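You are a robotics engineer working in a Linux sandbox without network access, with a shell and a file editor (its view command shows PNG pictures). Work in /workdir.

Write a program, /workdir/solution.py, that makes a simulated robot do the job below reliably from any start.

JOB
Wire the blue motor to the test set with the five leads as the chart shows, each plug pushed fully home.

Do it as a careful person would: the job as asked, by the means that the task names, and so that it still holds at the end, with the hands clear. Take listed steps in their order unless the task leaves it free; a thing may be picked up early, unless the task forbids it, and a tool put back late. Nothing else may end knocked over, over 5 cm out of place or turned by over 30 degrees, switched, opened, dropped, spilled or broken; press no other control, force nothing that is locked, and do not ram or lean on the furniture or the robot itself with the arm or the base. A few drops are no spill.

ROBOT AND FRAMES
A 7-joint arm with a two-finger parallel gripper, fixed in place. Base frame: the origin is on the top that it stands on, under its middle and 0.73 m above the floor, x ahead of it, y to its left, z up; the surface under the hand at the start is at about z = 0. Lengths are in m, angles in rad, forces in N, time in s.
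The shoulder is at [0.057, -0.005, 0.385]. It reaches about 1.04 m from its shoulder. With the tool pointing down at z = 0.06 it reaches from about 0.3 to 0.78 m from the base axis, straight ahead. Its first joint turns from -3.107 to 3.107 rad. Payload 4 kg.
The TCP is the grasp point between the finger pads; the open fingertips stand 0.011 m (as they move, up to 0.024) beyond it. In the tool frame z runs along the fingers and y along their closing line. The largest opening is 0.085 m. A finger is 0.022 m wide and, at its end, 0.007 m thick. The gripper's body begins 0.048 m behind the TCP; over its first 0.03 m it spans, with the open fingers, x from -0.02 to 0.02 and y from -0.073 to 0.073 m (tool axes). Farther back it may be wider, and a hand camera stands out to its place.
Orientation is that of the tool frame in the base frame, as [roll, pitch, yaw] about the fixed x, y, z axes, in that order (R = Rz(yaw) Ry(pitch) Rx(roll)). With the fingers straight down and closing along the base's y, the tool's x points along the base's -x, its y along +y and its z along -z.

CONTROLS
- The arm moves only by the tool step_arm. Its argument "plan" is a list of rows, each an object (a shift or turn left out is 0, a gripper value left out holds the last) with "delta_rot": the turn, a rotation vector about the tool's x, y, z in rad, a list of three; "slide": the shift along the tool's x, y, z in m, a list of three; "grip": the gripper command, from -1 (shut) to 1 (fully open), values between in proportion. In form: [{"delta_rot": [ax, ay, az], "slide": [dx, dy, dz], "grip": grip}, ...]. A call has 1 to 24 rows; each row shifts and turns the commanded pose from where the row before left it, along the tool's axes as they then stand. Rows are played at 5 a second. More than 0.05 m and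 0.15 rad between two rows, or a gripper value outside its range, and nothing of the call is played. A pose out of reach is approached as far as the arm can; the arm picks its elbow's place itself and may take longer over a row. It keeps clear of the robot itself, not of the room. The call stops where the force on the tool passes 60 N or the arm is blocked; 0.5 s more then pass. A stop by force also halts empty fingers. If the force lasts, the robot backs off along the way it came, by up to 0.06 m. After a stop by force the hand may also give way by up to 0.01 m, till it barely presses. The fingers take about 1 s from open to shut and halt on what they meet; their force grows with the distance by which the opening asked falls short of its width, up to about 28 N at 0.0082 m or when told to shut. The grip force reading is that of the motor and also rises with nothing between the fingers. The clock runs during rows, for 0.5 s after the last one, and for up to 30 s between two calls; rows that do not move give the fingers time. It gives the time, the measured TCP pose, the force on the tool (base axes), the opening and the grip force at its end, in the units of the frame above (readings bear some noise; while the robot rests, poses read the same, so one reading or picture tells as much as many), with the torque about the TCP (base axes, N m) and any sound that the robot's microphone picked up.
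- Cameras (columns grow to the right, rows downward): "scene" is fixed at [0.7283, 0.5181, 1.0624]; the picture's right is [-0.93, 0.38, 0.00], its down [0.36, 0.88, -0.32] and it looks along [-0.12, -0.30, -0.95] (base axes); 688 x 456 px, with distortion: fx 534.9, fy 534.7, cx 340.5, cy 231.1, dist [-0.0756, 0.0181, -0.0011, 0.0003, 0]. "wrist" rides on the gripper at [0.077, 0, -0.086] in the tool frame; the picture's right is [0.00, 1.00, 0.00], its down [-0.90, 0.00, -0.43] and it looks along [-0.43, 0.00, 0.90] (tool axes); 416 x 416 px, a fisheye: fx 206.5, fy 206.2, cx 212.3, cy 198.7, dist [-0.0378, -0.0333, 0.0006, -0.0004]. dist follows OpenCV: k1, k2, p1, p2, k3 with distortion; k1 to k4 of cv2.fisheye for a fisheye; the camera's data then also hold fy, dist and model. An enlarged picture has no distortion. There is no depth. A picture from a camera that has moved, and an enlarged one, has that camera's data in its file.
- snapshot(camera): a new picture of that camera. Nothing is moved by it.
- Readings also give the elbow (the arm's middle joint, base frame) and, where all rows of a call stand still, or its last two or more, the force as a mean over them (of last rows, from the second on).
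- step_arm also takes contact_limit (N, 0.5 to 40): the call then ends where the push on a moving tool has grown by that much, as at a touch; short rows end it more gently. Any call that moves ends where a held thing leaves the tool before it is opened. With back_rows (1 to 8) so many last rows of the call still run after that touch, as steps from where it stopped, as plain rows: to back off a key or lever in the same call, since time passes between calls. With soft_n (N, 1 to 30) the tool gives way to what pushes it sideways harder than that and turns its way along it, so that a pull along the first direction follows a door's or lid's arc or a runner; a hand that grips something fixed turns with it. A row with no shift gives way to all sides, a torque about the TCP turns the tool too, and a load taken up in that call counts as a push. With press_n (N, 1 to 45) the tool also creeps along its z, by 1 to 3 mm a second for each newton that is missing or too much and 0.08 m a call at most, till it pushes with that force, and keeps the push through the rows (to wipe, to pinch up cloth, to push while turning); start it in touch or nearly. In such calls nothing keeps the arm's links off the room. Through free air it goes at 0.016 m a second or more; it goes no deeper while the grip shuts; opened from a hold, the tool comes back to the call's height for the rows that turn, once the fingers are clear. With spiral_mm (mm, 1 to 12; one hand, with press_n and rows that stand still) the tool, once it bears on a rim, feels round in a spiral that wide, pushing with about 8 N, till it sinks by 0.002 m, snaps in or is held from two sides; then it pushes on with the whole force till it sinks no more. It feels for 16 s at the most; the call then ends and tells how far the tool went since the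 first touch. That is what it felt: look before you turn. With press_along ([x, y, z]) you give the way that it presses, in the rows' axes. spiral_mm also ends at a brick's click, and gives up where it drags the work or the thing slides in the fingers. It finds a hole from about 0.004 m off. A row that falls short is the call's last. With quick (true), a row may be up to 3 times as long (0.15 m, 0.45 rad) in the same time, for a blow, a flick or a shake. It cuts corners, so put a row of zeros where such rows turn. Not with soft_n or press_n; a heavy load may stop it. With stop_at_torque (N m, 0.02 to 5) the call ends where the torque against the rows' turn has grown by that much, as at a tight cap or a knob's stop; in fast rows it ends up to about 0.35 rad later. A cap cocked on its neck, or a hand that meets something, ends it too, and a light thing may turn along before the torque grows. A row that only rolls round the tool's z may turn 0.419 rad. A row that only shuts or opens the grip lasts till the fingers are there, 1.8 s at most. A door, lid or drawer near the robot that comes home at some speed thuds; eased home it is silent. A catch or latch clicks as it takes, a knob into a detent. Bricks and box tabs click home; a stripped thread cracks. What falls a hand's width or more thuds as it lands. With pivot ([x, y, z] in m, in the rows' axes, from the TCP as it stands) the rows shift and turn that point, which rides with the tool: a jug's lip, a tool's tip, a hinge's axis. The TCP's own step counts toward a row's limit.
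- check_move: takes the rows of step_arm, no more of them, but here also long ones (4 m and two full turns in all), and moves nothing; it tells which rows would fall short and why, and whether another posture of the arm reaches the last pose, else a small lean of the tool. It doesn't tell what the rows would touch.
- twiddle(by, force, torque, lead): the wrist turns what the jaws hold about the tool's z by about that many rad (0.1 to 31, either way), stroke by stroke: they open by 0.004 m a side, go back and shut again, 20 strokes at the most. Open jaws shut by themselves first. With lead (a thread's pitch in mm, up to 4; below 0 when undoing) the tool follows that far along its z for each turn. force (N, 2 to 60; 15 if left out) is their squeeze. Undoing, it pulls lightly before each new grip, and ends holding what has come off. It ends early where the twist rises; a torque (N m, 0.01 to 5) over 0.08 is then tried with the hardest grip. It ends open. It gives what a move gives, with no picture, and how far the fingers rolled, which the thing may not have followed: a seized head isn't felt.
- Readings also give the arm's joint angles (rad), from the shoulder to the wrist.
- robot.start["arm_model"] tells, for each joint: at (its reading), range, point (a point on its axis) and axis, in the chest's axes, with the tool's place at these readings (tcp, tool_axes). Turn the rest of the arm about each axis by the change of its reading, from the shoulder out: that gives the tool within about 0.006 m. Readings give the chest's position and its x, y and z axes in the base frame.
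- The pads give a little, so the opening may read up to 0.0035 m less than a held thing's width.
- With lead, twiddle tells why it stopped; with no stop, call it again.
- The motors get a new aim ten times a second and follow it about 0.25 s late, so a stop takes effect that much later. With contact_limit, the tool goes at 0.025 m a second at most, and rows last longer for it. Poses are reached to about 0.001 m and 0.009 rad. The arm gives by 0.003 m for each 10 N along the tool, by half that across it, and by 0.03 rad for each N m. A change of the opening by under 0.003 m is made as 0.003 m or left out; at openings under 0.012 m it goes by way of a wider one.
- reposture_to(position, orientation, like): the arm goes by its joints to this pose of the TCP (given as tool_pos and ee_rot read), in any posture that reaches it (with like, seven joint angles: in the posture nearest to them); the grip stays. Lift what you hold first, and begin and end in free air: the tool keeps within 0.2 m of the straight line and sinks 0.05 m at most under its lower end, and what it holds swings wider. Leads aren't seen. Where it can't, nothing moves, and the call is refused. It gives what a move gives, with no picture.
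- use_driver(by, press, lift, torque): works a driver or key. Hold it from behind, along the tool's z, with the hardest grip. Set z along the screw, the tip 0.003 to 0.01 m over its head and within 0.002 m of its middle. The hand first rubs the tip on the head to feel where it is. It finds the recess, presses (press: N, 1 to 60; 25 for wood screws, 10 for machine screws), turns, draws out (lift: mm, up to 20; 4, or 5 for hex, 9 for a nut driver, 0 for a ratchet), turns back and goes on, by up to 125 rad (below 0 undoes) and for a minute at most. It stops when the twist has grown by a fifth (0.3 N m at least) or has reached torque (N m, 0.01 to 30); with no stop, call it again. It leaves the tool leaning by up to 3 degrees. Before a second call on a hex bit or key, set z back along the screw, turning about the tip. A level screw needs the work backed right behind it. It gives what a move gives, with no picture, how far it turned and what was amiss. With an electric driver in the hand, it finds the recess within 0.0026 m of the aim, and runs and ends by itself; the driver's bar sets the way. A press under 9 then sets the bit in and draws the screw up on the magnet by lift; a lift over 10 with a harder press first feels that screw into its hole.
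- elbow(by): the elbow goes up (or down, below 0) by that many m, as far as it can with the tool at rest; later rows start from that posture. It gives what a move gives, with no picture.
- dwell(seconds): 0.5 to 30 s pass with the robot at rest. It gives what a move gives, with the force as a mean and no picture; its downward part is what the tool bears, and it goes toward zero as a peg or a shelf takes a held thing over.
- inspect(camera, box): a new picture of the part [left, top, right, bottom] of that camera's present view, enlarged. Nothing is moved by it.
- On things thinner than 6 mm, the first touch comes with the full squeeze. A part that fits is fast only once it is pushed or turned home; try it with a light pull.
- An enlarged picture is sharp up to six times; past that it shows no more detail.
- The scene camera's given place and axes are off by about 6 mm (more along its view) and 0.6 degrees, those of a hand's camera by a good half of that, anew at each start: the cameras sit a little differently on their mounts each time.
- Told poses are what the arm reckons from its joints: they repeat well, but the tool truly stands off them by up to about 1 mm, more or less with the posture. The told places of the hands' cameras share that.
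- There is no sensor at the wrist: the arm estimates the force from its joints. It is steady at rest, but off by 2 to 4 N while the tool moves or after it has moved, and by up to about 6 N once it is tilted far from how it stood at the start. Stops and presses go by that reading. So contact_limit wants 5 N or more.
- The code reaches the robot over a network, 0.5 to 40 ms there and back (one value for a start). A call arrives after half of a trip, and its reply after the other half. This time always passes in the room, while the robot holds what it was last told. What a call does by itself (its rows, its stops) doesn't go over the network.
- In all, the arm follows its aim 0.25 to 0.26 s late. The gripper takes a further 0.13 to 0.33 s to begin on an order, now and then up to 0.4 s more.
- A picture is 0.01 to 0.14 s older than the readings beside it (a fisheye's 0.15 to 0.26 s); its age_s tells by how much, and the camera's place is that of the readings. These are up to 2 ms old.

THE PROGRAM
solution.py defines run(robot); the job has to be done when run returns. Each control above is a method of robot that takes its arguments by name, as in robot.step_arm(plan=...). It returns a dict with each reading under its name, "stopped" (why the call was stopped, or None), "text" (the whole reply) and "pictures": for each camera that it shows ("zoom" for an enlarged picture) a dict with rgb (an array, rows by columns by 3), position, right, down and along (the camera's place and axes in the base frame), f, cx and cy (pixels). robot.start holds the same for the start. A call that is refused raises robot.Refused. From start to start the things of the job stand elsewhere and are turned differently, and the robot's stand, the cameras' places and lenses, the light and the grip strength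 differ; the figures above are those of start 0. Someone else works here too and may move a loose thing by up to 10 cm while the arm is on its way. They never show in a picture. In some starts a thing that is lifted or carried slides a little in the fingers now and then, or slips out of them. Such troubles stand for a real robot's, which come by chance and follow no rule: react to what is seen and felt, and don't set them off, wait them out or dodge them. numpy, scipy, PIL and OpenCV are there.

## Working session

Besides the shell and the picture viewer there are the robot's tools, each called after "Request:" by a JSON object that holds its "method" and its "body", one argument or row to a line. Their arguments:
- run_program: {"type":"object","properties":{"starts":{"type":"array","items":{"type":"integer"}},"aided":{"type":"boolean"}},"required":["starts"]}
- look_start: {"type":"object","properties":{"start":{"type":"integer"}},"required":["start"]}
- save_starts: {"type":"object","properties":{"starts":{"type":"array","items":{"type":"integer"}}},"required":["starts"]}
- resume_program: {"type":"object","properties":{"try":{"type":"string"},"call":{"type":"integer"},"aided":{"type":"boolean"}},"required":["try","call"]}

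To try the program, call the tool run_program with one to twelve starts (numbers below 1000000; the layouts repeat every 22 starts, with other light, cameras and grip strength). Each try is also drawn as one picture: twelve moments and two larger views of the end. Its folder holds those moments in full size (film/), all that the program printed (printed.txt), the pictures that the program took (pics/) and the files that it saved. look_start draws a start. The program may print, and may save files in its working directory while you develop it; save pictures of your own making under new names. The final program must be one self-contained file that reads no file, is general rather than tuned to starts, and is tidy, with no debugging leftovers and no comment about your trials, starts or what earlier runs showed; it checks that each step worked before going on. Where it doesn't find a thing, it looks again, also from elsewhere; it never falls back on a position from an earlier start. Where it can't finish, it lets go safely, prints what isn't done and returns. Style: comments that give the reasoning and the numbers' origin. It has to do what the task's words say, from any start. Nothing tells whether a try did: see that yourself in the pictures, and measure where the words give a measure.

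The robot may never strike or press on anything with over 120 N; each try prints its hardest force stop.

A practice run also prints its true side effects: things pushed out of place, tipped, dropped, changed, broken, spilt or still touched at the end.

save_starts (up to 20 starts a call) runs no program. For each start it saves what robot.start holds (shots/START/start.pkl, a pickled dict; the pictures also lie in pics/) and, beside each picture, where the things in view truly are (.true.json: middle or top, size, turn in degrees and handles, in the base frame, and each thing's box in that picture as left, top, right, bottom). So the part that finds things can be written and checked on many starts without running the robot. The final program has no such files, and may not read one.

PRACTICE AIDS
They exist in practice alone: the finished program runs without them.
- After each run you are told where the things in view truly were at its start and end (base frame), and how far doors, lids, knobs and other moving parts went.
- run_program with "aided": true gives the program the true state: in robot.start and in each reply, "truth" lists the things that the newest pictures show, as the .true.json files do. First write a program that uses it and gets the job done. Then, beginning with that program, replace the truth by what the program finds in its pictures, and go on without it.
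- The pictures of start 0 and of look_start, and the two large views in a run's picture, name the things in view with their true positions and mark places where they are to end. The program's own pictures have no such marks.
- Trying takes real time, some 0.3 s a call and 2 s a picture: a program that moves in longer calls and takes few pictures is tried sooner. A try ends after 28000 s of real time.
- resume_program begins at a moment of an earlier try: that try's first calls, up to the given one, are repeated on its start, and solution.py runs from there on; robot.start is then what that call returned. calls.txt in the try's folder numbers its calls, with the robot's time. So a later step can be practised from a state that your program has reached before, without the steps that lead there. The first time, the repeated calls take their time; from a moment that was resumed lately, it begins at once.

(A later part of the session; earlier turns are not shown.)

```bash
cd /workdir; cat src/e_job.py | head -330
```

```text
# ---------------------------------------------------------------- the job

HOVER = 0.045           # height above a grip for the last look
LOOK_GAP = 0.04         # the fingers leave the plug and its surroundings in view
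ROOM = 0.004            # between hand and device, twice the error of their poses
HIGH = PIN + 0.095      # height above a seat at which the pin passes over the arches of seated cables
OVER = PIN + 0.06       # height above a seat from which the rings are measured
BACK_OFF = frame((0, 0, -0.04))     # along the fingers, this takes the pads off a seated plug


class Grip:
    """A way to take a lying plug, or a piece of its cable.

    The pads meet it `back` behind its front face, tilted by `tilt` toward the camera's
    side (the pin's, unless `flip`) and rolled by `roll` about the plug.  They open to
    `gap`, and their lowest corner comes down to `floor` above the bench.
    """

    def __init__(self, back, gap, tilt=np.pi / 2 - SLANT, roll=0.0, flip=False, floor=0.0):
        self.back, self.gap, self.tilt, self.roll, self.flip, self.floor = back, gap, tilt, roll, flip, floor

    def pose(self, plug):
        sink = (plug[2, 3] - self.floor - (self.gap / 2 + PAD_THICK) * abs(np.sin(self.roll))) / np.cos(self.roll)
        # The plug's axis cuts a chord off the pad's lowest corner; its middle is the grip point.
        slope = np.tan(max(self.tilt, 1e-3))
        ahead = (min(sink / slope, 2 * PAD_HALF) - sink * slope) / 2
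        point = np.array([-PAD_HALF, 0, TIP_Z]) + turn([0, -self.tilt, 0]) @ (ahead, 0, -sink)
        rotation = turn(plug[:3, 2] * self.roll) @ hand_rotation(bearing(plug[:3, 2]) + np.pi * self.flip, self.tilt)
        return frame(apply(plug, (0, 0, -self.back)) - rotation @ point, rotation)

    def along(self):
        """The stretch of the plug beside which the pads are lower than a cable's top."""
        reach = 0.0055 if self.tilt > 0.5 else PAD_HALF
        return -self.back + np.linspace(-reach, reach, 12)

    def lands_free(self, plug):
        """Whether the pads come down on bare bench, and shut without catching a cable."""
        across = np.arange(plug.pose[2, 3] + 0.0025, self.gap / 2 + PAD_THICK + 0.0005, 0.001)
        return plug.view.clutter(plug.pose, np.r_[across, -across], self.along(), but=plug.colour) < 0.85

    def is_crossed(self, plug):
        """Whether another cable lies across the plug just there."""
        return plug.view.clutter(plug.pose, (-0.003, 0.0, 0.003), self.along(), but=plug.colour) > 0.85


# Grips from which a plug can go straight into its socket.  Nearer than 0.018 m to the
# front the pads would meet the panel, farther than 0.024 m they would leave the body.
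FINE_GRIPS = [Grip(back, gap) for gap in (0.022, 0.018) for back in (0.021, 0.024, 0.018)]
# Grips that only serve to move a plug to a bare spot, the best first.  A tilt adds reach,
# a roll leans the hand off a device, and a floor keeps the pads above cables.
TILTS = ((0, False), (20, False), (0, True), (20, True), (35, False), (10, False), (48, False), (35, True))
BODY_GRIPS = [Grip(back, 0.018, rad(tilt), rad(roll), flip, floor)
              for rolls, floor in (((0,), 0.0), ((12, -12), 0.0), ((0,), 0.0045))
              for tilt, flip in TILTS for back in (0.015, 0.023, 0.008) for roll in rolls if tilt <= 35 or not floor]
# A hand that stands askew to the plug gets past a corner.  The plug is then 0.028 m across,
# and the pads either turn it straight or hold it by its ends.
ASKEW = rad(30)
ASKEW_GRIPS = [Grip(0.012, 0.034, rad(tilt), rad(roll)) for tilt, roll in ((0, 0), (20, 0), (12, 0), (30, 0), (0, 12), (0, -12))]
CABLE_GRIPS = [Grip(0.0, 0.013, rad(tilt), flip=flip) for tilt, flip in TILTS[:5]]


class Wiring(Cell):
    def __init__(self, robot):
        super().__init__(robot)
        self.trail = []         # while a lead is held: the poses that lead back to where it lay
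        self.misses = []        # tool poses of grips that didn't work

    def has_missed(self, pose):
        return any(distance < 0.007 and angle < 0.2 for distance, angle in (apart(pose, miss) for miss in self.misses))

    def tether_allows(self, colour, points, length):
        """Whether the points are in reach of that much cable from the lead's seated plug, if it has one."""
        tops = [apply(device.socket(name), UP * (BODY + TAPER)) for device in self.devices
                for name, wired in device.wired.items() if wired == colour]
        # The bends at both ends and round the devices take up 0.08 m.
        return np.all([np.linalg.norm(points - top, axis=-1) < length - 0.08 for top in tops], axis=0)

    def is_overhung(self, points):
        """Whether wired leads hang over the points.  They would close over a hand there, and hook it as it rose."""
        u, v, _ = self.on_bench(points).T
        motor, test_set = (self.on_bench(device.pose[:3, 3]) for device in self.devices)
        return (bool(set(self.motor.wired.values()) & set(self.test_set.wired.values()))
                & (u > motor[0] - 0.03) & (u < test_set[0] + 0.03) & (v < max(motor[1], test_set[1]) + 0.15))

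    def is_fenced_in(self, plug):
        """Whether a wired lead is seen to pass before the plug, or within 0.025 m of it."""
        strip = self.bench @ frame(self.on_bench(plug.middle))
        points = apply(strip, list(itertools.product(np.arange(-0.025, 0.026, 0.002), np.arange(-0.025, 0.1, 0.002), [0])))
        return any(self.overview.picture.sample(points[None], self.overview.solid[colour])[0][self.overview.sees(points)].max(initial=0) > 0.5
                   for colour in set(self.motor.wired.values()) & set(self.test_set.wired.values()))

    def neighbours_clear(self, grip, plug):
        """The least distance from the hand, in the grip's pose, to other loose plugs."""
        boxes = [box for other in self.loose if np.linalg.norm(other.middle - plug[:3, 3]) < 0.15
                 for box in other.boxes()]
        return hand_clearance(boxes, [grip.pose(plug)], grip.gap).min() if boxes else 1.0

    def descent(self, grip, plug):
        """The way down to a grip and the hand's least distance to the devices on it."""
        pose = grip.pose(plug)
        way = [aloft(pose), shifted(pose, UP * HOVER), pose]
        boxes = self.obstacles()
        return way, min(hand_clearance(boxes, in_steps(way[0], way[1:2]), LOOK_GAP).min(),
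                        hand_clearance(boxes, in_steps(way[1], way[2:], step=0.015), grip.gap).min())

    def is_feasible(self, grip, piece, least=ROOM):
        way, room = self.descent(grip, piece.pose)
        return room > least and self.arm.best_merit(way, self.obstacles() + [BENCH]) > 0

    def seats(self, device, socket, held):
        """The plug's poses at home, with the tool's, in which the hand clears seated plugs.

        The hand always leans back: at the front or sides its camera would hook a cable.
        """
        for lean in rad([-90, -75, -105, -60, -120, -45]):
            home = device.socket(socket) @ frame(rotation=hand_rotation(lean, 0))
            seat = home @ inverse(held)
            way = in_steps(shifted(seat, UP * OVER), [seat, seat @ BACK_OFF], step=0.01)
            if hand_clearance(self.obstacles() + [BENCH], way, 0.02).min() > 0.001:
                yield lean, seat

    def sweep(self, device, seat):
        """Poses with the pin just clear of the panel, from behind the socket to before it.

        Seated cables arch over their neighbours, and would get pinched under a plug that
        came straight down.  Coming from behind, the plug pushes them away to the front.
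        """
        poses = [shifted(seat, UP * (PIN + 0.0015) + device.pose[:3, 1] * v) for v in (-0.025, -0.018, -0.01, 0, 0.009)]
        free = np.minimum(*(hand_clearance(self.obstacles(), [shifted(pose, UP * z) for pose in poses], 0.013)
                            for z in (0.0, OVER - PIN)))
        return [pose for pose, room in zip(poses, free) if room > 0.003] or poses[3:4]

    def run_in(self, device, seat):
        """The way to above a seat; the plug comes in from the front, trailing its cable."""
        front, behind = shifted(seat, UP * HIGH + device.pose[:3, 1] * 0.09), self.sweep(device, seat)[0]
        return [front, raised_to(behind, front[2, 3]), raised_to(behind, seat[2, 3] + OVER)]

    def carries(self, lift, device, seat, held):
        """Ways that begin with the poses of the lift and end above a seat."""
        front, *rest = self.run_in(device, seat)
        for swing, rise in ((0.5, 0.6), (0.2, 0.85), (0.0, 0.85), (0.2, 1.2)):
            middle = frame(blend(lift[-1], front, 0.6)[:3, 3], blend(lift[-1], front, swing)[:3, :3])
            middle[2, 3] = lift[-1][2, 3] + rise * (front[2, 3] - lift[-1][2, 3])
            way = [*lift, middle, front, *rest]
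            poses = in_steps(way[0], way[1:], step=0.02)
            tips = np.array([apply(pose @ held, (0, 0, PIN)) for pose in poses])
            if min(hand_clearance(self.obstacles(), poses, 0.013).min(), clearance(self.obstacles(), tips).min()) > 0.003:
                yield way

    def routes(self, grip, plug, device, socket, rearing=0.0):
        """Whole ways from a grip to the socket, each with the hand's lean there and the carry.

        The plug may first rear up by an angle.  A cable that lies across its own then slides
        off, instead of being scooped up by the arch that forms behind an upright plug.
        """
        start = grip.pose(plug)
        held = inverse(start) @ plug
        lift = [plug @ frame((up, 0, -back), turn([0, part * rearing, 0])) @ inverse(held)
                for up, back, part in (((0.015, 0, 0), (0.08, 0.01, 0.6), (0.16, 0.06, 1)) if rearing else [(0.03, 0, 0)])]
        for lean, seat in self.seats(device, socket, held):
            for carry in itertools.islice(self.carries(lift, device, seat, held), 2):
                yield [start] + carry + [self.sweep(device, seat)[0], seat, seat @ BACK_OFF], lean, carry

    def rearings(self, plug):
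        """The angles by which a plug may rear up, the best first; not where a cable would slide off the bench."""
        behind = np.arange(-0.15, -BODY, 0.002)
        is_overlaid = self.overview.clutter(plug.pose, np.linspace(-0.012, 0.012, 13), behind, but=plug.colour) > 0.5
        is_inland = self.on_bench(apply(plug.pose, behind[:, None] * UP))[:, 1].max() < -0.07
        return rad([25, 15, 0] if is_overlaid and is_inland else [0])

    def approach(self, lead_in, routes):
        """Go to the start of `lead_in` in a posture that does for it and one of the routes; returns that, or None."""
        for least in (0.55, 0.3, 0.0):
            for route in routes:
                if self.arm.travel(lead_in + route[0], self.obstacles() + [BENCH], least):
                    return route
        return None

    def take(self, plug, device, socket):
        """Take a plug where it lies, if it can go straight to its socket from there.

        Returns its pose in the hand, the hand's lean at the socket and the carry, or None.
        """
        def suits(grip):
            # A neighbour that is brushed by a millimetre just rolls aside.
            return (grip.lands_free(plug) and not grip.is_crossed(plug) and not self.has_missed(grip.pose(plug.pose))
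                    and self.neighbours_clear(grip, plug.pose) > -0.001 and self.descent(grip, plug.pose)[1] > 0.005)

        grip = next(filter(suits, FINE_GRIPS), None)
        for rearing in self.rearings(plug) if grip else ():
            route = self.approach(self.descent(grip, plug.pose)[0], list(self.routes(grip, plug.pose, device, socket, rearing)))
            if route:
                self.debug(*(("rear", np.degrees(rearing).round()) if rearing else ("rings",)))
                return self.pick_up(self.look_again(plug, grip), grip), *route[1:]
        self.debug("noroute" if grip else "nogrip", [(int(g.lands_free(plug)), int(g.is_crossed(plug)), round(1000 * self.neighbours_clear(g, plug.pose)), round(1000 * self.descent(g, plug.pose)[1])) for g in FINE_GRIPS[3:4]])
        return None

    def look_again(self, plug, grip):
        """From above the plug: go down till the camera is close, and return the plug's exact pose."""
        self.arm.open_to(LOOK_GAP)
        self.arm.move([shifted(grip.pose(plug.pose), UP * HOVER)])
        self.arm.rest()
        view = self.close_view(plug)
        pose = fit_outline(view.picture, plug.pose)
        if not view.shows_body(plug.colour, pose):
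            raise Trouble(f"the {plug.colour} plug is not where it was")
        return pose

    def shut_on(self, piece, grip):
        """From just above a plug or a piece of cable: go down and shut.  Returns its pose in the hand."""
        arm, pose = self.arm, grip.pose(piece)
        # A touch on the bench fixes the plug's depth in the pads better than the told pose does.
        arm.attempt([shifted(pose, -UP * (0.0 if grip.floor else 0.004))], step=0.004, contact_limit=7)
        if arm.pose[2, 3] - pose[2, 3] > 0.0028:
            raise Trouble("the fingers landed on something")
        arm.open_to(0)
        self.trail = [arm.pose]
        if not -0.002 < arm.gap - 2 * piece[2, 3] < (0.017 if grip in ASKEW_GRIPS else 0.002):
            raise Trouble("the fingers didn't get the lead alone")
        return inverse(pose) @ piece

    def pick_up(self, piece, grip):
        arm, pose = self.arm, grip.pose(piece)
        self.misses.append(pose)
        arm.open_to(grip.gap)
        arm.move([shifted(pose, UP * 0.03)])
        arm.settle_at(shifted(pose, UP * 0.016))
        held = self.shut_on(piece, grip)
        self.misses.pop()
        return held

    def carry(self, way):
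        self.trail += way
        self.arm.move(way, step=0.025, angle=0.1)

    def lower(self, pose):
        self.arm.attempt([shifted(pose, UP * 0.001)], step=0.005, contact_limit=7)

    def let_go(self):
        self.arm.open_to(min(self.arm.gap + 0.009, FULL_GAP))
        self.trail = []
        self.arm.attempt([shifted(self.arm.pose, UP * 0.03)], step=0.015)

    def bare_spots(self, plug, device, socket):
        """Poses near the plug from which it could go straight to its socket, the best first."""
        way_out = bearing(self.bench[:3, 0]) + (np.pi if device is self.motor else 0)
        shifts = np.arange(-0.2, 0.201, 0.01)
        trials = np.array(list(itertools.product(shifts, shifts, rad([0, 15, -15, 30, -30]))))
        fronts = apply(flat_frame(*plug.pose[:3, 3], way_out), trials * (1, 1, 0))
        pins = np.c_[np.cos(way_out + trials[:, 2]), np.sin(way_out + trials[:, 2]), np.zeros(len(trials))]
        # The pads need 0.02 m to each side of the body, the pin and the tail half as much.
        along, need = np.array([(0.012, 0.01), (-0.008, 0.017), (-0.02, 0.021), (-0.032, 0.019), (-0.05, 0.008)]).T
        points = fronts[:, None] + along[:, None] * pins[:, None]
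        spare = (self.overview.bare_radius(points, plug.colour) - need).min(1)
        inland = -self.on_bench(points)[..., 1].max(1)
        # Sideways is best: forward drags the cable, and back lays it in loops.  But a plug that is
        # turned springs back unless the bend behind it is drawn out.  Every grip reaches from 0.33 to 0.76 m.
        ahead = trials[:, 0] - 0.08 * np.clip(abs(wrap(plug.yaw - way_out)) - rad(25), 0, 1)
        radius = np.linalg.norm(fronts, axis=1)
        merit = (np.minimum(spare, 0.012) - 0.08 * np.hypot(1.2 * ahead, trials[:, 1]) - 0.008 * np.abs(trials[:, 2])
                 + 0.15 * np.minimum(inland, 0.09) - 0.05 * np.abs(radius - np.clip(radius, 0.33, 0.76)))
        # A lead that is loose at both ends may slide off the bench if its slack bulges over the edge.
        is_fast = any(plug.colour in each.wired.values() for each in self.devices)
        slack = 0.2 if is_fast else -self.on_bench(plug.middle)[1] - 0.02
        allowed = ((spare > -0.003) & (inland > 0.045) & (trials[:, 0] > -slack) & ~self.is_overhung(fronts)
                   & self.tether_allows(plug.colour, points[:, -1], CABLE_LENGTH)
                   & (np.hypot(*trials[:, :2].T) + 0.05 * np.abs(trials[:, 2]) > 0.015))
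        grip, judged = FINE_GRIPS[0], []
        for i in np.flatnonzero(allowed)[np.argsort(-merit[allowed])]:
            spot = lying_plug(*fronts[i, :2], way_out + trials[i, 2])
            if (all(np.linalg.norm(fronts[i] - other) > 0.035 for other in judged)
                    and hand_clearance(self.obstacles(), [grip.pose(spot)], grip.gap).min() > 0.015):
                judged.append(fronts[i])
                if any(self.arm.best_merit(way, self.obstacles() + [BENCH]) > 0.25
                       for way, _, _ in self.routes(grip, spot, device, socket)):
                    yield spot

    @staticmethod
    def body_holds(plug):
        """Ways to take a plug: each is a grip, what it takes, and how far that lies behind the plug's front."""
        turned = [Plug(plug.colour, after(plug.pose, np.eye(6)[3] * yaw), plug.likeness, plug.view) for yaw in (ASKEW, -ASKEW)]
        return [(grip, plug, 0.0) for grip in BODY_GRIPS] + [(grip, piece, 0.0) for grip in ASKEW_GRIPS for piece in turned]

    def holds(self, plug):
        """Ways to take a lead in order to move its plug, the surest first."""
        @functools.lru_cache(maxsize=None)
        def risk(hold):
            grip, piece, back = hold
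            tight = max(0.0, 1 - self.descent(grip, piece.pose)[1] / ROOM)
            return (max(0.0, 0.001 - self.neighbours_clear(grip, piece.pose)) / 0.001 + 3 * grip.is_crossed(piece)
                    + (1 + 2.5 * grip.tilt if grip.floor else 3 * (not grip.lands_free(piece)))
                    + 4 * self.has_missed(grip.pose(piece.pose)) + (5 * back + (back / 0.13) ** 2) * (1 + grip.tilt)
                    + 1.5 * (grip in ASKEW_GRIPS) + (1 + 2 * tight if tight else 0)
                    + 3 * grip.tilt * self.is_overhung(plug.middle))

        def feasible(hold):
            return self.is_feasible(*hold[:2], least=0.0005)

        holds = sorted(self.body_holds(plug), key=risk)
        yield from filter(feasible, [hold for hold in holds if risk(hold) < 2])
        holds = [hold for hold in holds if risk(hold) >= 2]
        holds += [(grip, piece, back) for back, piece in self.look_along(plug)[1::2] for grip in CABLE_GRIPS
                  if not self.is_overhung(piece.pose[:3, 3])]
        yield from filter(feasible, sorted(holds, key=risk))

    def moves(self, plug, spots):
        """Pairs of a hold and a spot.  As a last resort the plug is only shifted, which takes less reach."""
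        holds, again = itertools.tee(self.holds(plug))
        yield from ((hold, spot) for hold in holds for spot in spots)
        yield from ((hold, lying_plug(*spot[:2, 3], hold[1].yaw)) for hold in again for spot in spots)

    def way_aside(self, grip, piece, back, spot):
        """The way on which a hold brings its plug to the spot, or None."""
        start, end = grip.pose(piece.pose), grip.pose(spot @ frame((piece.pose[2, 3] - spot[2, 3], 0, -back)))
        if back:
            # Hanging by its cable the plug touches down pin first, and is laid as the hand goes back.
            over = shifted(end, UP * (back + PIN) + spot[:3, 2] * (back + PIN))
            way = [shifted(start, UP * 0.02), raised_to(blend(start, over, 0.5), over[2, 3] + 0.015),
                   shifted(over, UP * 0.01), shifted(end, UP * 0.015), end]
            ways = [way] if self.tether_allows(piece.colour, over[:3, 3], CABLE_LENGTH + 0.06 - back) else []
        else:
            # The last bit goes pin first, which lays the cable straight behind the plug.
            before = shifted(end, UP * 0.025 - spot[:3, 2] * 0.02)
            ways = [[shifted(start, UP * 0.025), before, shifted(end, UP * 0.01), end],
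                    [aloft(start), aloft(before), before, shifted(end, UP * 0.01), end]]
        least = min(ROOM, self.descent(grip, piece.pose)[1] - 0.001)
        return next((way for way in ways
                     if hand_clearance(self.obstacles(), in_steps(way[0], way, step=0.02), grip.gap).min() > least), None)
```

```bash
cd /workdir; cat src/e_job.py | tail -n +331; cat src/f_job.py
```

```text
    @staticmethod
    def pivot(grip, spot):
        """Poses from a grip on the plug at the spot to the first fine grip, with the pads just off the bench."""
        stages = np.linspace(*[(each.back, each.gap, each.tilt, each.roll) for each in (grip, FINE_GRIPS[0])], 4)
        return [shifted(Grip(*stage).pose(spot), UP * 0.002) for stage in stages[1:]]

    def regrip(self, grip, spot):
        """Change to a fine grip.  The pads stay round the plug, or its cable would swing it back."""
        fine, before = FINE_GRIPS[0], None
        for _ in range(5):
            self.arm.open_to(0.017)
            self.arm.move(self.pivot(grip, spot))
            meant = self.shut_on(spot, fine)
            slip = (inverse(meant) @ self.held_pose(meant)[0])[2, 3]
            self.debug("slip", round(slip * 1000, 1))
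            if -0.0028 < slip < 0.0035:
                return meant
            # A bent cable walks the plug by about the same way each time that the pads open.
            found = spot @ frame(UP * slip)
            walk = 0.0 if before is None else (inverse(before) @ found)[2, 3]
            grip, spot, before = fine, found @ frame(UP * 0.8 * walk), found
        raise Trouble("the cable keeps drawing the plug out of the pads")

    def take_aside(self, plug, device, socket):
        """Move a plug to a bare spot.  Returns as take() does; None if the plug had to be let go there."""
        spots = list(itertools.islice(self.bare_spots(plug, device, socket), 4))
        for (grip, piece, back), spot in self.moves(plug, spots):
            down, way = self.descent(grip, piece.pose)[0], self.way_aside(grip, piece, back, spot)
            if not way:
                continue
            route = None if piece is not plug or grip.flip else self.approach(
                down + way + self.pivot(grip, spot), list(self.routes(FINE_GRIPS[0], spot, device, socket))[:3])
            if route or self.arm.travel(down + way, self.obstacles() + [BENCH]):
                self.debug("rough", vars(grip), self.on_bench([plug.pose[:3, 3], piece.pose[:3, 3], spot[:3, 3]])[:, :2].round(2).tolist())
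                self.pick_up(self.look_again(plug, grip) if piece is plug else piece.pose, grip)
                self.carry(way[:-1])
                self.lower(way[-1])
                if route:
                    self.trail = [way[-1]]
                    return self.regrip(grip, spot), *route[1:]
                self.let_go()
                return None
        raise OutOfReach(f"there is no way to get at the {plug.colour} plug")

    def rakes(self, plug):
        """Ways on which the shut fingers come down behind a plug and draw it into the open."""
        def openness(points):
            # Inside a radius of 0.33 m the arm has to fold too tightly for most grips.
            return clearance(boxes, points) + 0.5 * np.minimum(np.linalg.norm(points, axis=-1), 0.33)

        boxes = self.obstacles()
        towards = bearing(self.bench[:3, 1]) + rad(np.arange(0, 360, 20))
        outs = np.c_[np.cos(towards), np.sin(towards), np.zeros(len(towards))]
        corners = np.array([(x, y, TIP_Z) for x in (-PAD_HALF, PAD_HALF) for y in (-PAD_THICK, PAD_THICK)])
        # The hand shows its narrow side to what is in the way.  It draws the plug's middle
        # away from that, or else its front a longer way along it.
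        for back, stroke, sides in ((0.02, 0.035, (180, 0)), (0.006, 0.065, (90, -90, 60, -60))):
            point = apply(plug.pose, (0, 0, -back)) * (1, 1, 0)
            gain = openness(point + stroke * outs) - openness(point)
            # A lean takes the hand off the obstacle, and a slant adds reach.
            for slant, i, lean, side, behind in itertools.product(
                    rad([0, 12, -12, 25, -25, 40, -40]), [i for i in np.argsort(-gain)[:5] if gain[i] > 0.015],
                    rad([0, 15, 30, 40]), rad(sides), (0.01, 0.013, 0.017, 0.022, 0.027)):
                rotation = turn(outs[i] * slant) @ turn(np.cross(UP, outs[i]) * lean) @ hand_rotation(towards[i] + side, 0)
                tips = corners @ rotation.T
                lead = tips @ (0.1 * outs[i] - UP)
                corner = tips[lead > lead.max() - 0.001].mean(0)        # the lowest of the leading edge
                start = frame(point - behind * outs[i] - corner, rotation)
                way = [aloft(start), shifted(start, UP * 0.02), start, shifted(start, outs[i] * (behind + stroke))]
                if (hand_clearance(boxes, [start], 0.0).min() > 0.003
                        and hand_clearance(plug.boxes(), in_steps(way[1], way[2:3], step=0.004), 0.0).min() > 0.0015
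                        and hand_clearance(boxes, in_steps(way[0], way, step=0.015), 0.0).min() > 0.003):
                    yield way

    def rake(self, plug):
        """Draw out a plug that lies too near to something for any grip; False if it doesn't, or can't be."""
        if any(self.is_feasible(grip, piece) for grip, piece, _ in self.body_holds(plug) if not grip.floor):
            return False
        arm = self.arm
        for way in self.rakes(plug):
            if not self.has_missed(way[2]) and arm.travel(way, self.obstacles() + [BENCH]):
                self.misses.append(way[2])
                arm.open_to(0)
                arm.move(way[1:2])
                arm.settle_at(way[1])
                arm.attempt([shifted(way[2], -UP * 0.003)], step=0.004, contact_limit=7)
                height = arm.pose[2, 3] - way[2][2, 3]
                self.debug("rake", round(height, 4), self.on_bench(plug.middle)[:2].round(2).tolist())
                # It clears the bench by 0.001 m; if it has landed on the lead, it bears on that by as much.
                lift = UP * (height + (0.001 if height < 0.003 else -0.001))
                arm.attempt([shifted(pose, lift) for pose in way[2:]], step=0.005, contact_limit=15)
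                return True
        return False

    def held_pose(self, meant):
        """The plug's pose in the hand as the camera sees it now, and how well that fits."""
        plug = self.arm.pose @ meant
        picture = self.enlarge(apply(plug, plug_patch((-0.012, 0.012), (-BODY - 0.014, PIN + 0.008))))
        plug, fit = fit_held(picture, plug)
        return inverse(self.arm.pose) @ plug, fit

    def remeasure(self, device, socket):
        """Correct the device's pose by its free rings, seen in the posture in which the plug goes in."""
        free = sorted(device.free_sockets(),
                      key=lambda name: np.linalg.norm(np.subtract(device.sockets[name], device.sockets[socket])))[:3]
        picture, rings = self.read_rings(device, 0.005, free)
        if not rings and len(free) < 3:     # cables may hide the last ones; the pin will tell
            self.debug("norings")
            return
        slack = np.array([0.003, 0.003, 0.0005, 0.001, 0.001, 0.005])
        pose, misfit = fit_panel(picture, device, rings, slack) if rings else (None, np.inf)
        if misfit > 0.0004:
            device.may_have_moved = True
            raise Trouble(f"the sockets of the {device.name} are not where they were")
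        self.debug("rings", list(rings), device.socket(socket), pose @ frame((*device.sockets[socket], 0)))
        device.pose = pose

    def enter(self, device, seat):
        """Put the pin into the hole, and tell whether it went in; `seat` is the tool's pose with the plug home."""
        arm, sweep = self.arm, self.sweep(device, seat)
        if not arm.attempt([shifted(sweep[0], UP * 0.004)], step=0.005, contact_limit=15):
            return False
        arm.attempt([sweep[0], sweep[-1]], step=0.005, contact_limit=8)
        # The hole takes a pin from 0.0015 m off, and the camera is least sure along its view, which
        # runs along v.  The pin hops from place to place, since dragging it would swing the plug.
        for u, v in ((0, 0), (0, 0.002), (0, -0.002), (0.0018, 0), (-0.0018, 0), (0, 0.004), (0, -0.004)):
            over = shifted(seat, device.pose[:3, :3] @ (u, v, PIN + 0.002))
            arm.settle_at(over)
            # The pin slides in for 0.009 m against 6 N at most, so more force means it is on the rim.
            arm.attempt([shifted(over, -UP * 0.01)], step=0.002, contact_limit=10)
            depth = PIN + seat[2, 3] - arm.pose[2, 3]
            self.debug("hop", round(depth * 1000, 1))
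            if depth > 0.003:
                return True
            arm.attempt([raised_to(arm.pose, over[2, 3])], step=0.004)
        return False

    def push_home(self):
        """Push the entered plug till its catch snaps, and tell whether it did."""
        arm, start = self.arm, self.arm.pose
        # The catch takes about 18 N, and the outstretched arm gives by up to 0.015 m under 30 N.
        arm.attempt([shifted(start, -UP * 0.032)], step=0.002, contact_limit=28)
        self.debug("push", "snap" in arm.sounds, round((arm.pose[2, 3] - start[2, 3]) * 1000, 1))
        # In giving, the arm also presses sideways, which can wedge the pin.  Small circles free it.
        for radius, force in ((0.001, 25), (0.0018, 28), (0.0012, 33)):
            if "snap" in arm.sounds or arm.pose[2, 3] < start[2, 3] - 0.014:
                break
            circle = [shifted(arm.pose, radius * np.array([np.cos(part), np.sin(part), 0])) for part in rad(np.arange(0, 360, 45))]
            arm.play(arm.rows([arm.pose] + circle + [arm.pose]), press_n=force, press_along=(start[:3, :3].T @ -UP).tolist())
            self.debug("circle", "snap" in arm.sounds, round((arm.pose[2, 3] - start[2, 3]) * 1000, 1), arm.force.tolist())
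        if "snap" not in arm.sounds:
            return False
        # At a stop the hand gives way, and can draw the plug back by 0.002 m.  So the last push
        # has no stop, and is eased off before the fingers open.
        for force in (20, 4):
            arm.play([{}] * 3, press_n=force, press_along=(start[:3, :3].T @ -UP).tolist())
            self.debug("pressed", round((arm.pose[2, 3] - start[2, 3]) * 1000, 1), round(arm.force[2]), arm.sounds.count("snap"))
        return True

    def draw_out(self, seat):
        """Draw the pin straight out; never so hard that the device, of 50 N, comes along."""
        arm = self.arm
        arm.attempt([shifted(arm.pose, UP * 0.002)], step=0.002)
        drawn = arm.attempt([raised_to(arm.pose, seat[2, 3] + PIN + 0.012)], step=0.003, contact_limit=30)
        self.debug("drawn", drawn, arm.force.tolist(), arm.gap)
        return drawn and arm.gap > 0.011

    def leave_in(self, colour, device, socket):
        self.arm.open_to(0.022)
        self.trail, device.wired[socket] = [], colour
        self.arm.attempt([self.arm.pose @ BACK_OFF], step=0.02)

    def wire(self, colour, device, socket, meant, lean, carry):
        """Take the plug in the hand to its socket and push it home; `meant` is its pose in the hand."""
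        arm = self.arm
        self.carry(carry)
        for _ in range(3):
            arm.rest()
            self.remeasure(device, socket)
            held, fit = self.held_pose(meant)
            self.debug("over", round(np.degrees(rotvec((inverse(meant) @ held)[:3, :3])[1]), 1), round(fit, 1), meant, held)
            # The hand makes up for the plug's swing, so that the pin goes in upright.
            seat = device.socket(socket) @ frame(rotation=hand_rotation(lean, 0)) @ inverse(held)
            # A plug with all its rims in sight fits by 4 or more.
            if fit < 2.5 or apart(meant, held)[1] > rad(15) or hand_clearance(self.obstacles(), [seat], 0.013).min() < -0.001:
                raise Trouble("the plug has slid in the fingers")
            arm.sounds = ""
            has_snapped = self.enter(device, seat) and self.push_home()
            if has_snapped or not self.draw_out(seat):
                self.leave_in(colour, device, socket)
                if not has_snapped:     # either its catch holds it after all, or it has slipped out of the fingers
                    self.check_sockets(device)
                return
            arm.move([raised_to(arm.pose, carry[-1][2, 3]), carry[-1]], step=0.02)
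        device.may_have_moved = True
        raise Trouble("the plug doesn't go home")

    def hauls(self, device, socket):
        """Ways to unplug a lead, lift it and lay it along the front of the bench, toward the other device.

        Each is the way to the grip, the way up, the way down, and what wire() needs to put the plug back.
        """
        outward = 1 if device is self.test_set else -1
        along, u = bearing(self.bench[:3, 0]), self.on_bench(device.pose[:3, 3])[0]
        for height, span, beyond, twist in itertools.product((0.58, 0.52), (0.61, 0.53), (0.1, 0.03, -0.04), rad([90, 60, 30])):
            # The loose plug touches down 0.09 m from the edge, clear of the wired leads.
            foot = apply(self.bench, (u + outward * beyond, -0.09, 0))
            spot = lying_plug(*(foot - outward * span * self.bench[:3, 0])[:2], along + np.pi * (outward > 0))
            end = FINE_GRIPS[0].pose(spot)
            held = inverse(end) @ spot
            top = frame(foot + UP * height, hand_rotation(along - np.pi / 2 - outward * twist, 0)) @ inverse(held)
            down = [shifted(end, UP * 0.08 - spot[:3, 2] * 0.1), shifted(end, UP * 0.015 - spot[:3, 2] * 0.01), end]
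            if hand_clearance(self.obstacles(), in_steps(top, down), 0.022).min() > 0.01:
                for lean, seat in self.seats(device, socket, held):
                    run_in = self.run_in(device, seat)
                    yield ([aloft(seat @ BACK_OFF), seat @ BACK_OFF, seat], [shifted(seat, UP * HIGH), run_in[0], top],
                           down, (held, lean, run_in))

    def lay_afresh(self, colour, device, socket):
        """Bring a lead's loose plug into the open by lifting the lead from its seated end till it dangles."""
        arm = self.arm
        self.rise()
        del device.wired[socket]
        hauls = [(sum(haul[:3], []), haul) for haul in self.hauls(device, socket)]
        haul = self.approach([], hauls)
        device.wired[socket] = colour
        if not haul:
            raise Trouble(f"the {colour} lead can't be laid afresh")
        (_, before, seat), up, down, way_back = haul[1]
        arm.open_to(0.022)
        arm.move([before])
        arm.attempt([seat], step=0.005, contact_limit=12)
        arm.open_to(0)
        if abs(arm.gap - 2 * PLUG_RADIUS) > 0.002 or not self.draw_out(seat):
            self.leave_in(colour, device, socket)
            raise Trouble(f"the {colour} plug doesn't come out")
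        del device.wired[socket]
        self.trail = down[::-1]
        # A free lead weighs under 1 N; the limit is set by the force reading's drift.
        if not arm.attempt(up, step=0.005, angle=0.02, contact_limit=14) and arm.gap > 0.011:
            self.wire(colour, device, socket, *way_back)
            raise Trouble(f"the {colour} lead is caught")
        arm.move(down[:-1], step=0.02, angle=0.08)
        self.lower(down[-1])
        self.let_go()

    def recover(self):
        """Take a lead that is still held back to where it lay, and free the hand."""
        arm = self.arm
        if self.trail and arm.gap > 0.002:
            trail = self.trail[:1] + in_steps(self.trail[0], self.trail[1:], step=0.01)
            nearest = int(np.argmin([apart(arm.pose, pose)[0] for pose in trail]))
            if nearest < 2 or arm.attempt(trail[nearest - 1:0:-1], step=0.005, angle=0.03, contact_limit=18):
                self.lower(trail[0])
            self.let_go()
        self.trail = []
        self.rise()

    def connect(self, colour, device, socket, is_last_resort=False):
        """One attempt to get a plug of that colour into the socket, or at least nearer to that."""
        if device.may_have_moved:
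            self.find_again(device)
        plug = self.find_plug(colour, device)
        is_overhung = self.is_overhung(plug.middle)
        if is_overhung and self.is_fenced_in(plug) and not is_last_resort:
            raise OutOfReach(f"the {colour} plug lies under the wired leads")
        taken = not is_overhung and self.take(plug, device, socket)
        if not taken and not self.rake(plug):
            taken = self.take_aside(plug, device, socket)
        if taken:
            self.wire(colour, device, socket, *taken)

    def trouble_in(self, step, *arguments):
        """Do a step.  If it goes wrong, free the hand and return the trouble; otherwise None."""
        try:
            step(*arguments)
        except Trouble as trouble:
            self.debug("TROUBLE", trouble)
            self.recover()
            return trouble
        return None

    def wire_lead(self, colour):
        # The test set comes first, as its lower panel takes up too little cable to drag the other plug.
        ends, failures, dead_ends = list(zip((self.test_set, self.motor), CHART[colour])), 0, 0
        for _ in range(18):
            open_ends = [(device, socket) for device, socket in ends if socket not in device.wired]
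            if not open_ends or dead_ends >= 5:
                return
            self.debug("=====", colour, open_ends[0][0].name)
            trouble = self.trouble_in(self.connect, colour, *open_ends[0], dead_ends >= 2)
            failures = 0 if open_ends[0][1] in open_ends[0][0].wired else failures + 1
            if isinstance(trouble, OutOfReach) or failures >= 7:
                failures, dead_ends = 0, dead_ends + 1
                if len(open_ends) == 1 and dead_ends < 5:
                    self.debug("afresh")
                    self.trouble_in(self.lay_afresh, colour, *next(end for end in ends if end not in open_ends))
                # Either way the other end has the next turn.
                ends = open_ends[::-1] if len(open_ends) == 2 else ends

    def debug(self, *a):
        pass


# ---------------------------------------------------------------- a lead that runs under the motor

# In the motor's frame: where its shaft is gripped, and what it tips over when that is raised:
# the rear edge of its feet and then, from 5.4 degrees on, the rim of its fan cover.
SHAFT, TOE, HEEL = np.array([(-0.105, 0, -0.0785), (0.052, 0, -0.138), (0.105, 0, -0.133)])
OFF_SHAFT = frame((0, 0, -0.028))
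TOE_PITCH = rad(5.4)
HIGH_PITCH = rad(16)    # the feet clear a cable by 0.005 m
LOW_PITCH = rad(7.5)    # they just clear the bench, and the fan cover leans less toward the test set
SWING = rad(48)         # takes all of the front foot behind the line of the motor's axis, or nearly


def about(point, vector):
    return frame(point) @ frame(rotation=turn(vector)) @ frame(-point)


def tipped(pitch, swing):
    """The motor's motion, in its own frame, as its shaft is raised and swung toward the back."""
    on_toes = about(TOE, (0, min(pitch, TOE_PITCH), 0))
    heel, more = apply(on_toes, HEEL), max(0.0, pitch - TOE_PITCH)
    # On its rim it can roll; rolled back till the far foot touches, the near one is twice as high.
    rolled = frame((0, (HEEL - SHAFT)[2] * more, 0)) @ about(SHAFT, (more, 0, 0))
    return about(heel, UP * swing) @ about(heel, (0, more, 0)) @ on_toes @ rolled


class Job(Wiring):
    def pinned(self):
        """The colour of a lead that runs between the motor's feet, where no plug can pass; or None."""
        for plug in self.overlook(*self.lookouts(self.motor)[0]):
            pieces = list(self.overview.cable(plug))
            u, v, _ = apply(inverse(self.motor.pose), (pieces[-1][1] if pieces else plug).pose[:3, 3])
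            # A cable that goes round the feet keeps 0.05 m or more from the motor's axis.
            if -0.125 < u < 0 and abs(v) < 0.04:
                return plug.colour
        return None

    def lifts(self, swing, top):
        """Ways to tip the motor to the pitch `top` and set it down turned by the swing, or else by most of it.

        Each is the turn and the tool's poses.  The motor is too heavy to lift, but its shaft
        end weighs 22 N.  The hand comes from the front, so that one finger lies under the
        shaft, and leans over the motor, away from the robot's stand.
        """
        others = STAND + self.backdrop + self.test_set.boxes() + self.test_set.plug_boxes() + [BENCH]
        # The stand's box is 0.008 m too large; some of that is kept in hand for the way back.
        room = -0.005 if swing > 0 else -0.008
        # Roll toward the front, lean, and the shaft's depth between the pads; all clear the terminal box.
        for part, (roll, lean, depth) in itertools.product((1.0, 0.9, 0.8, 0.7), ((55, 10, 0.02), (52, 10, 0.016))):
            rotation = turn([-rad(roll), 0, 0]) @ hand_rotation(np.pi, rad(lean))
            grip = frame(SHAFT - rotation @ (0, 0, TIP_Z - depth), rotation)
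            pitches = [0, TOE_PITCH / 2, *np.linspace(TOE_PITCH, top, 3)]
            stages = [*((pitch, 0) for pitch in pitches), *((top, turned) for turned in np.linspace(0, part * swing, 4)),
                      *((pitch, part * swing) for pitch in pitches[-2::-1])]
            way = [self.motor.pose @ tipped(*stage) @ grip for stage in stages]
            # Aloft the hand leans farther over the motor, or the wrist would pass too near to the shoulder.
            leaning = frame(rotation=rotation.T @ turn([0, rad(18), 0]) @ rotation)
            first, last = way[0] @ OFF_SHAFT, way[-1] @ OFF_SHAFT
            way = [aloft(first @ leaning), first, *way, last, aloft(last @ leaning)]
            if hand_clearance(others, in_steps(way[0], way, step=0.015), 0.013).min() > room:
                yield way, part * swing

    def swing_motor(self, swing, pitch):
        """Raise the motor by its shaft, turn it about its fan cover, and see where it stands."""
        arm = self.arm
        self.rise()
        arm.open_to(0.028)
        lift = next((lift for lift in self.lifts(swing, pitch) if arm.travel(lift[0], self.obstacles() + [BENCH])), None)
        if not lift:
            raise Trouble("the motor's shaft is out of reach")
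        (above, before, grip, *way, _, beyond), turned = lift
        self.debug("lift", np.degrees(turned).round(), np.degrees(np.arccos(-grip[2, 2])).round())
        arm.move([before])
        if arm.attempt([grip], step=0.005, contact_limit=10):
            arm.open_to(0)
            # The arm sags by 0.012 m under the load, so each stage is aimed from where the last ended.
            for pose in way:
                if arm.gap > 0.008:     # the shaft is 0.012 m thick
                    arm.attempt([pose], step=0.005, angle=0.03)
                    self.debug("stage", np.round((arm.pose[:3, 3] - pose[:3, 3]) * 1000).astype(int), np.round(arm.force).astype(int), arm.gap, arm.reading["stopped"] or "")
            self.debug("set down", arm.force.tolist(), arm.gap)
            arm.open_to(0.028)
            self.motor.pose, above = self.motor.pose @ tipped(0, turned), beyond
            self.test_set.may_have_moved = True     # the fan cover can brush it
        arm.attempt([arm.pose @ OFF_SHAFT, above], step=0.015)
        self.find_again(self.motor)

    def turn_motor(self, yaw, pitch):
        """Turn the motor till its axis has that bearing."""
        for _ in range(3):
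            swing = wrap(yaw - bearing(self.motor.pose[:3, 0]))
            self.debug("=====", "turn", np.degrees(swing).round(), self.motor.pose[:3, 3].round(4))
            if abs(swing) < rad(7):
                return
            self.trouble_in(self.swing_motor, swing, pitch)

    def free_lead(self):
        """If the motor stands over a lead: turn it off that, wire the lead, and turn it back."""
        colour, yaw = self.pinned(), bearing(self.motor.pose[:3, 0])
        if colour:
            self.turn_motor(yaw + SWING, HIGH_PITCH)
            self.wire_lead(colour)
            self.turn_motor(yaw, LOW_PITCH)

    def unwired(self):
        return [f"{colour} lead to {socket} of the {device.name}" for colour, sockets in CHART.items()
                for device, socket in zip((self.test_set, self.motor), sockets) if socket not in device.wired]

    def work(self):
        if all(self.trouble_in(self.survey) for _ in range(3)):
            return
        for _ in range(2):
            self.trouble_in(self.free_lead)
            # Lead by lead: a cable that is fast at both ends can't be swept away by the next.
            for colour in CHART:
                self.wire_lead(colour)
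            for device in self.devices:
                self.trouble_in(self.check_sockets, device)
            if not self.unwired():
                break
        self.rise()


def run(robot):
    job = Job(robot)
    try:
        job.work()
    except robot.Refused as refusal:
        print("The robot refused a call:", refusal)
        with contextlib.suppress(robot.Refused):
            job.recover()
    for connection in job.unwired():
        print("Not done:", connection)
```

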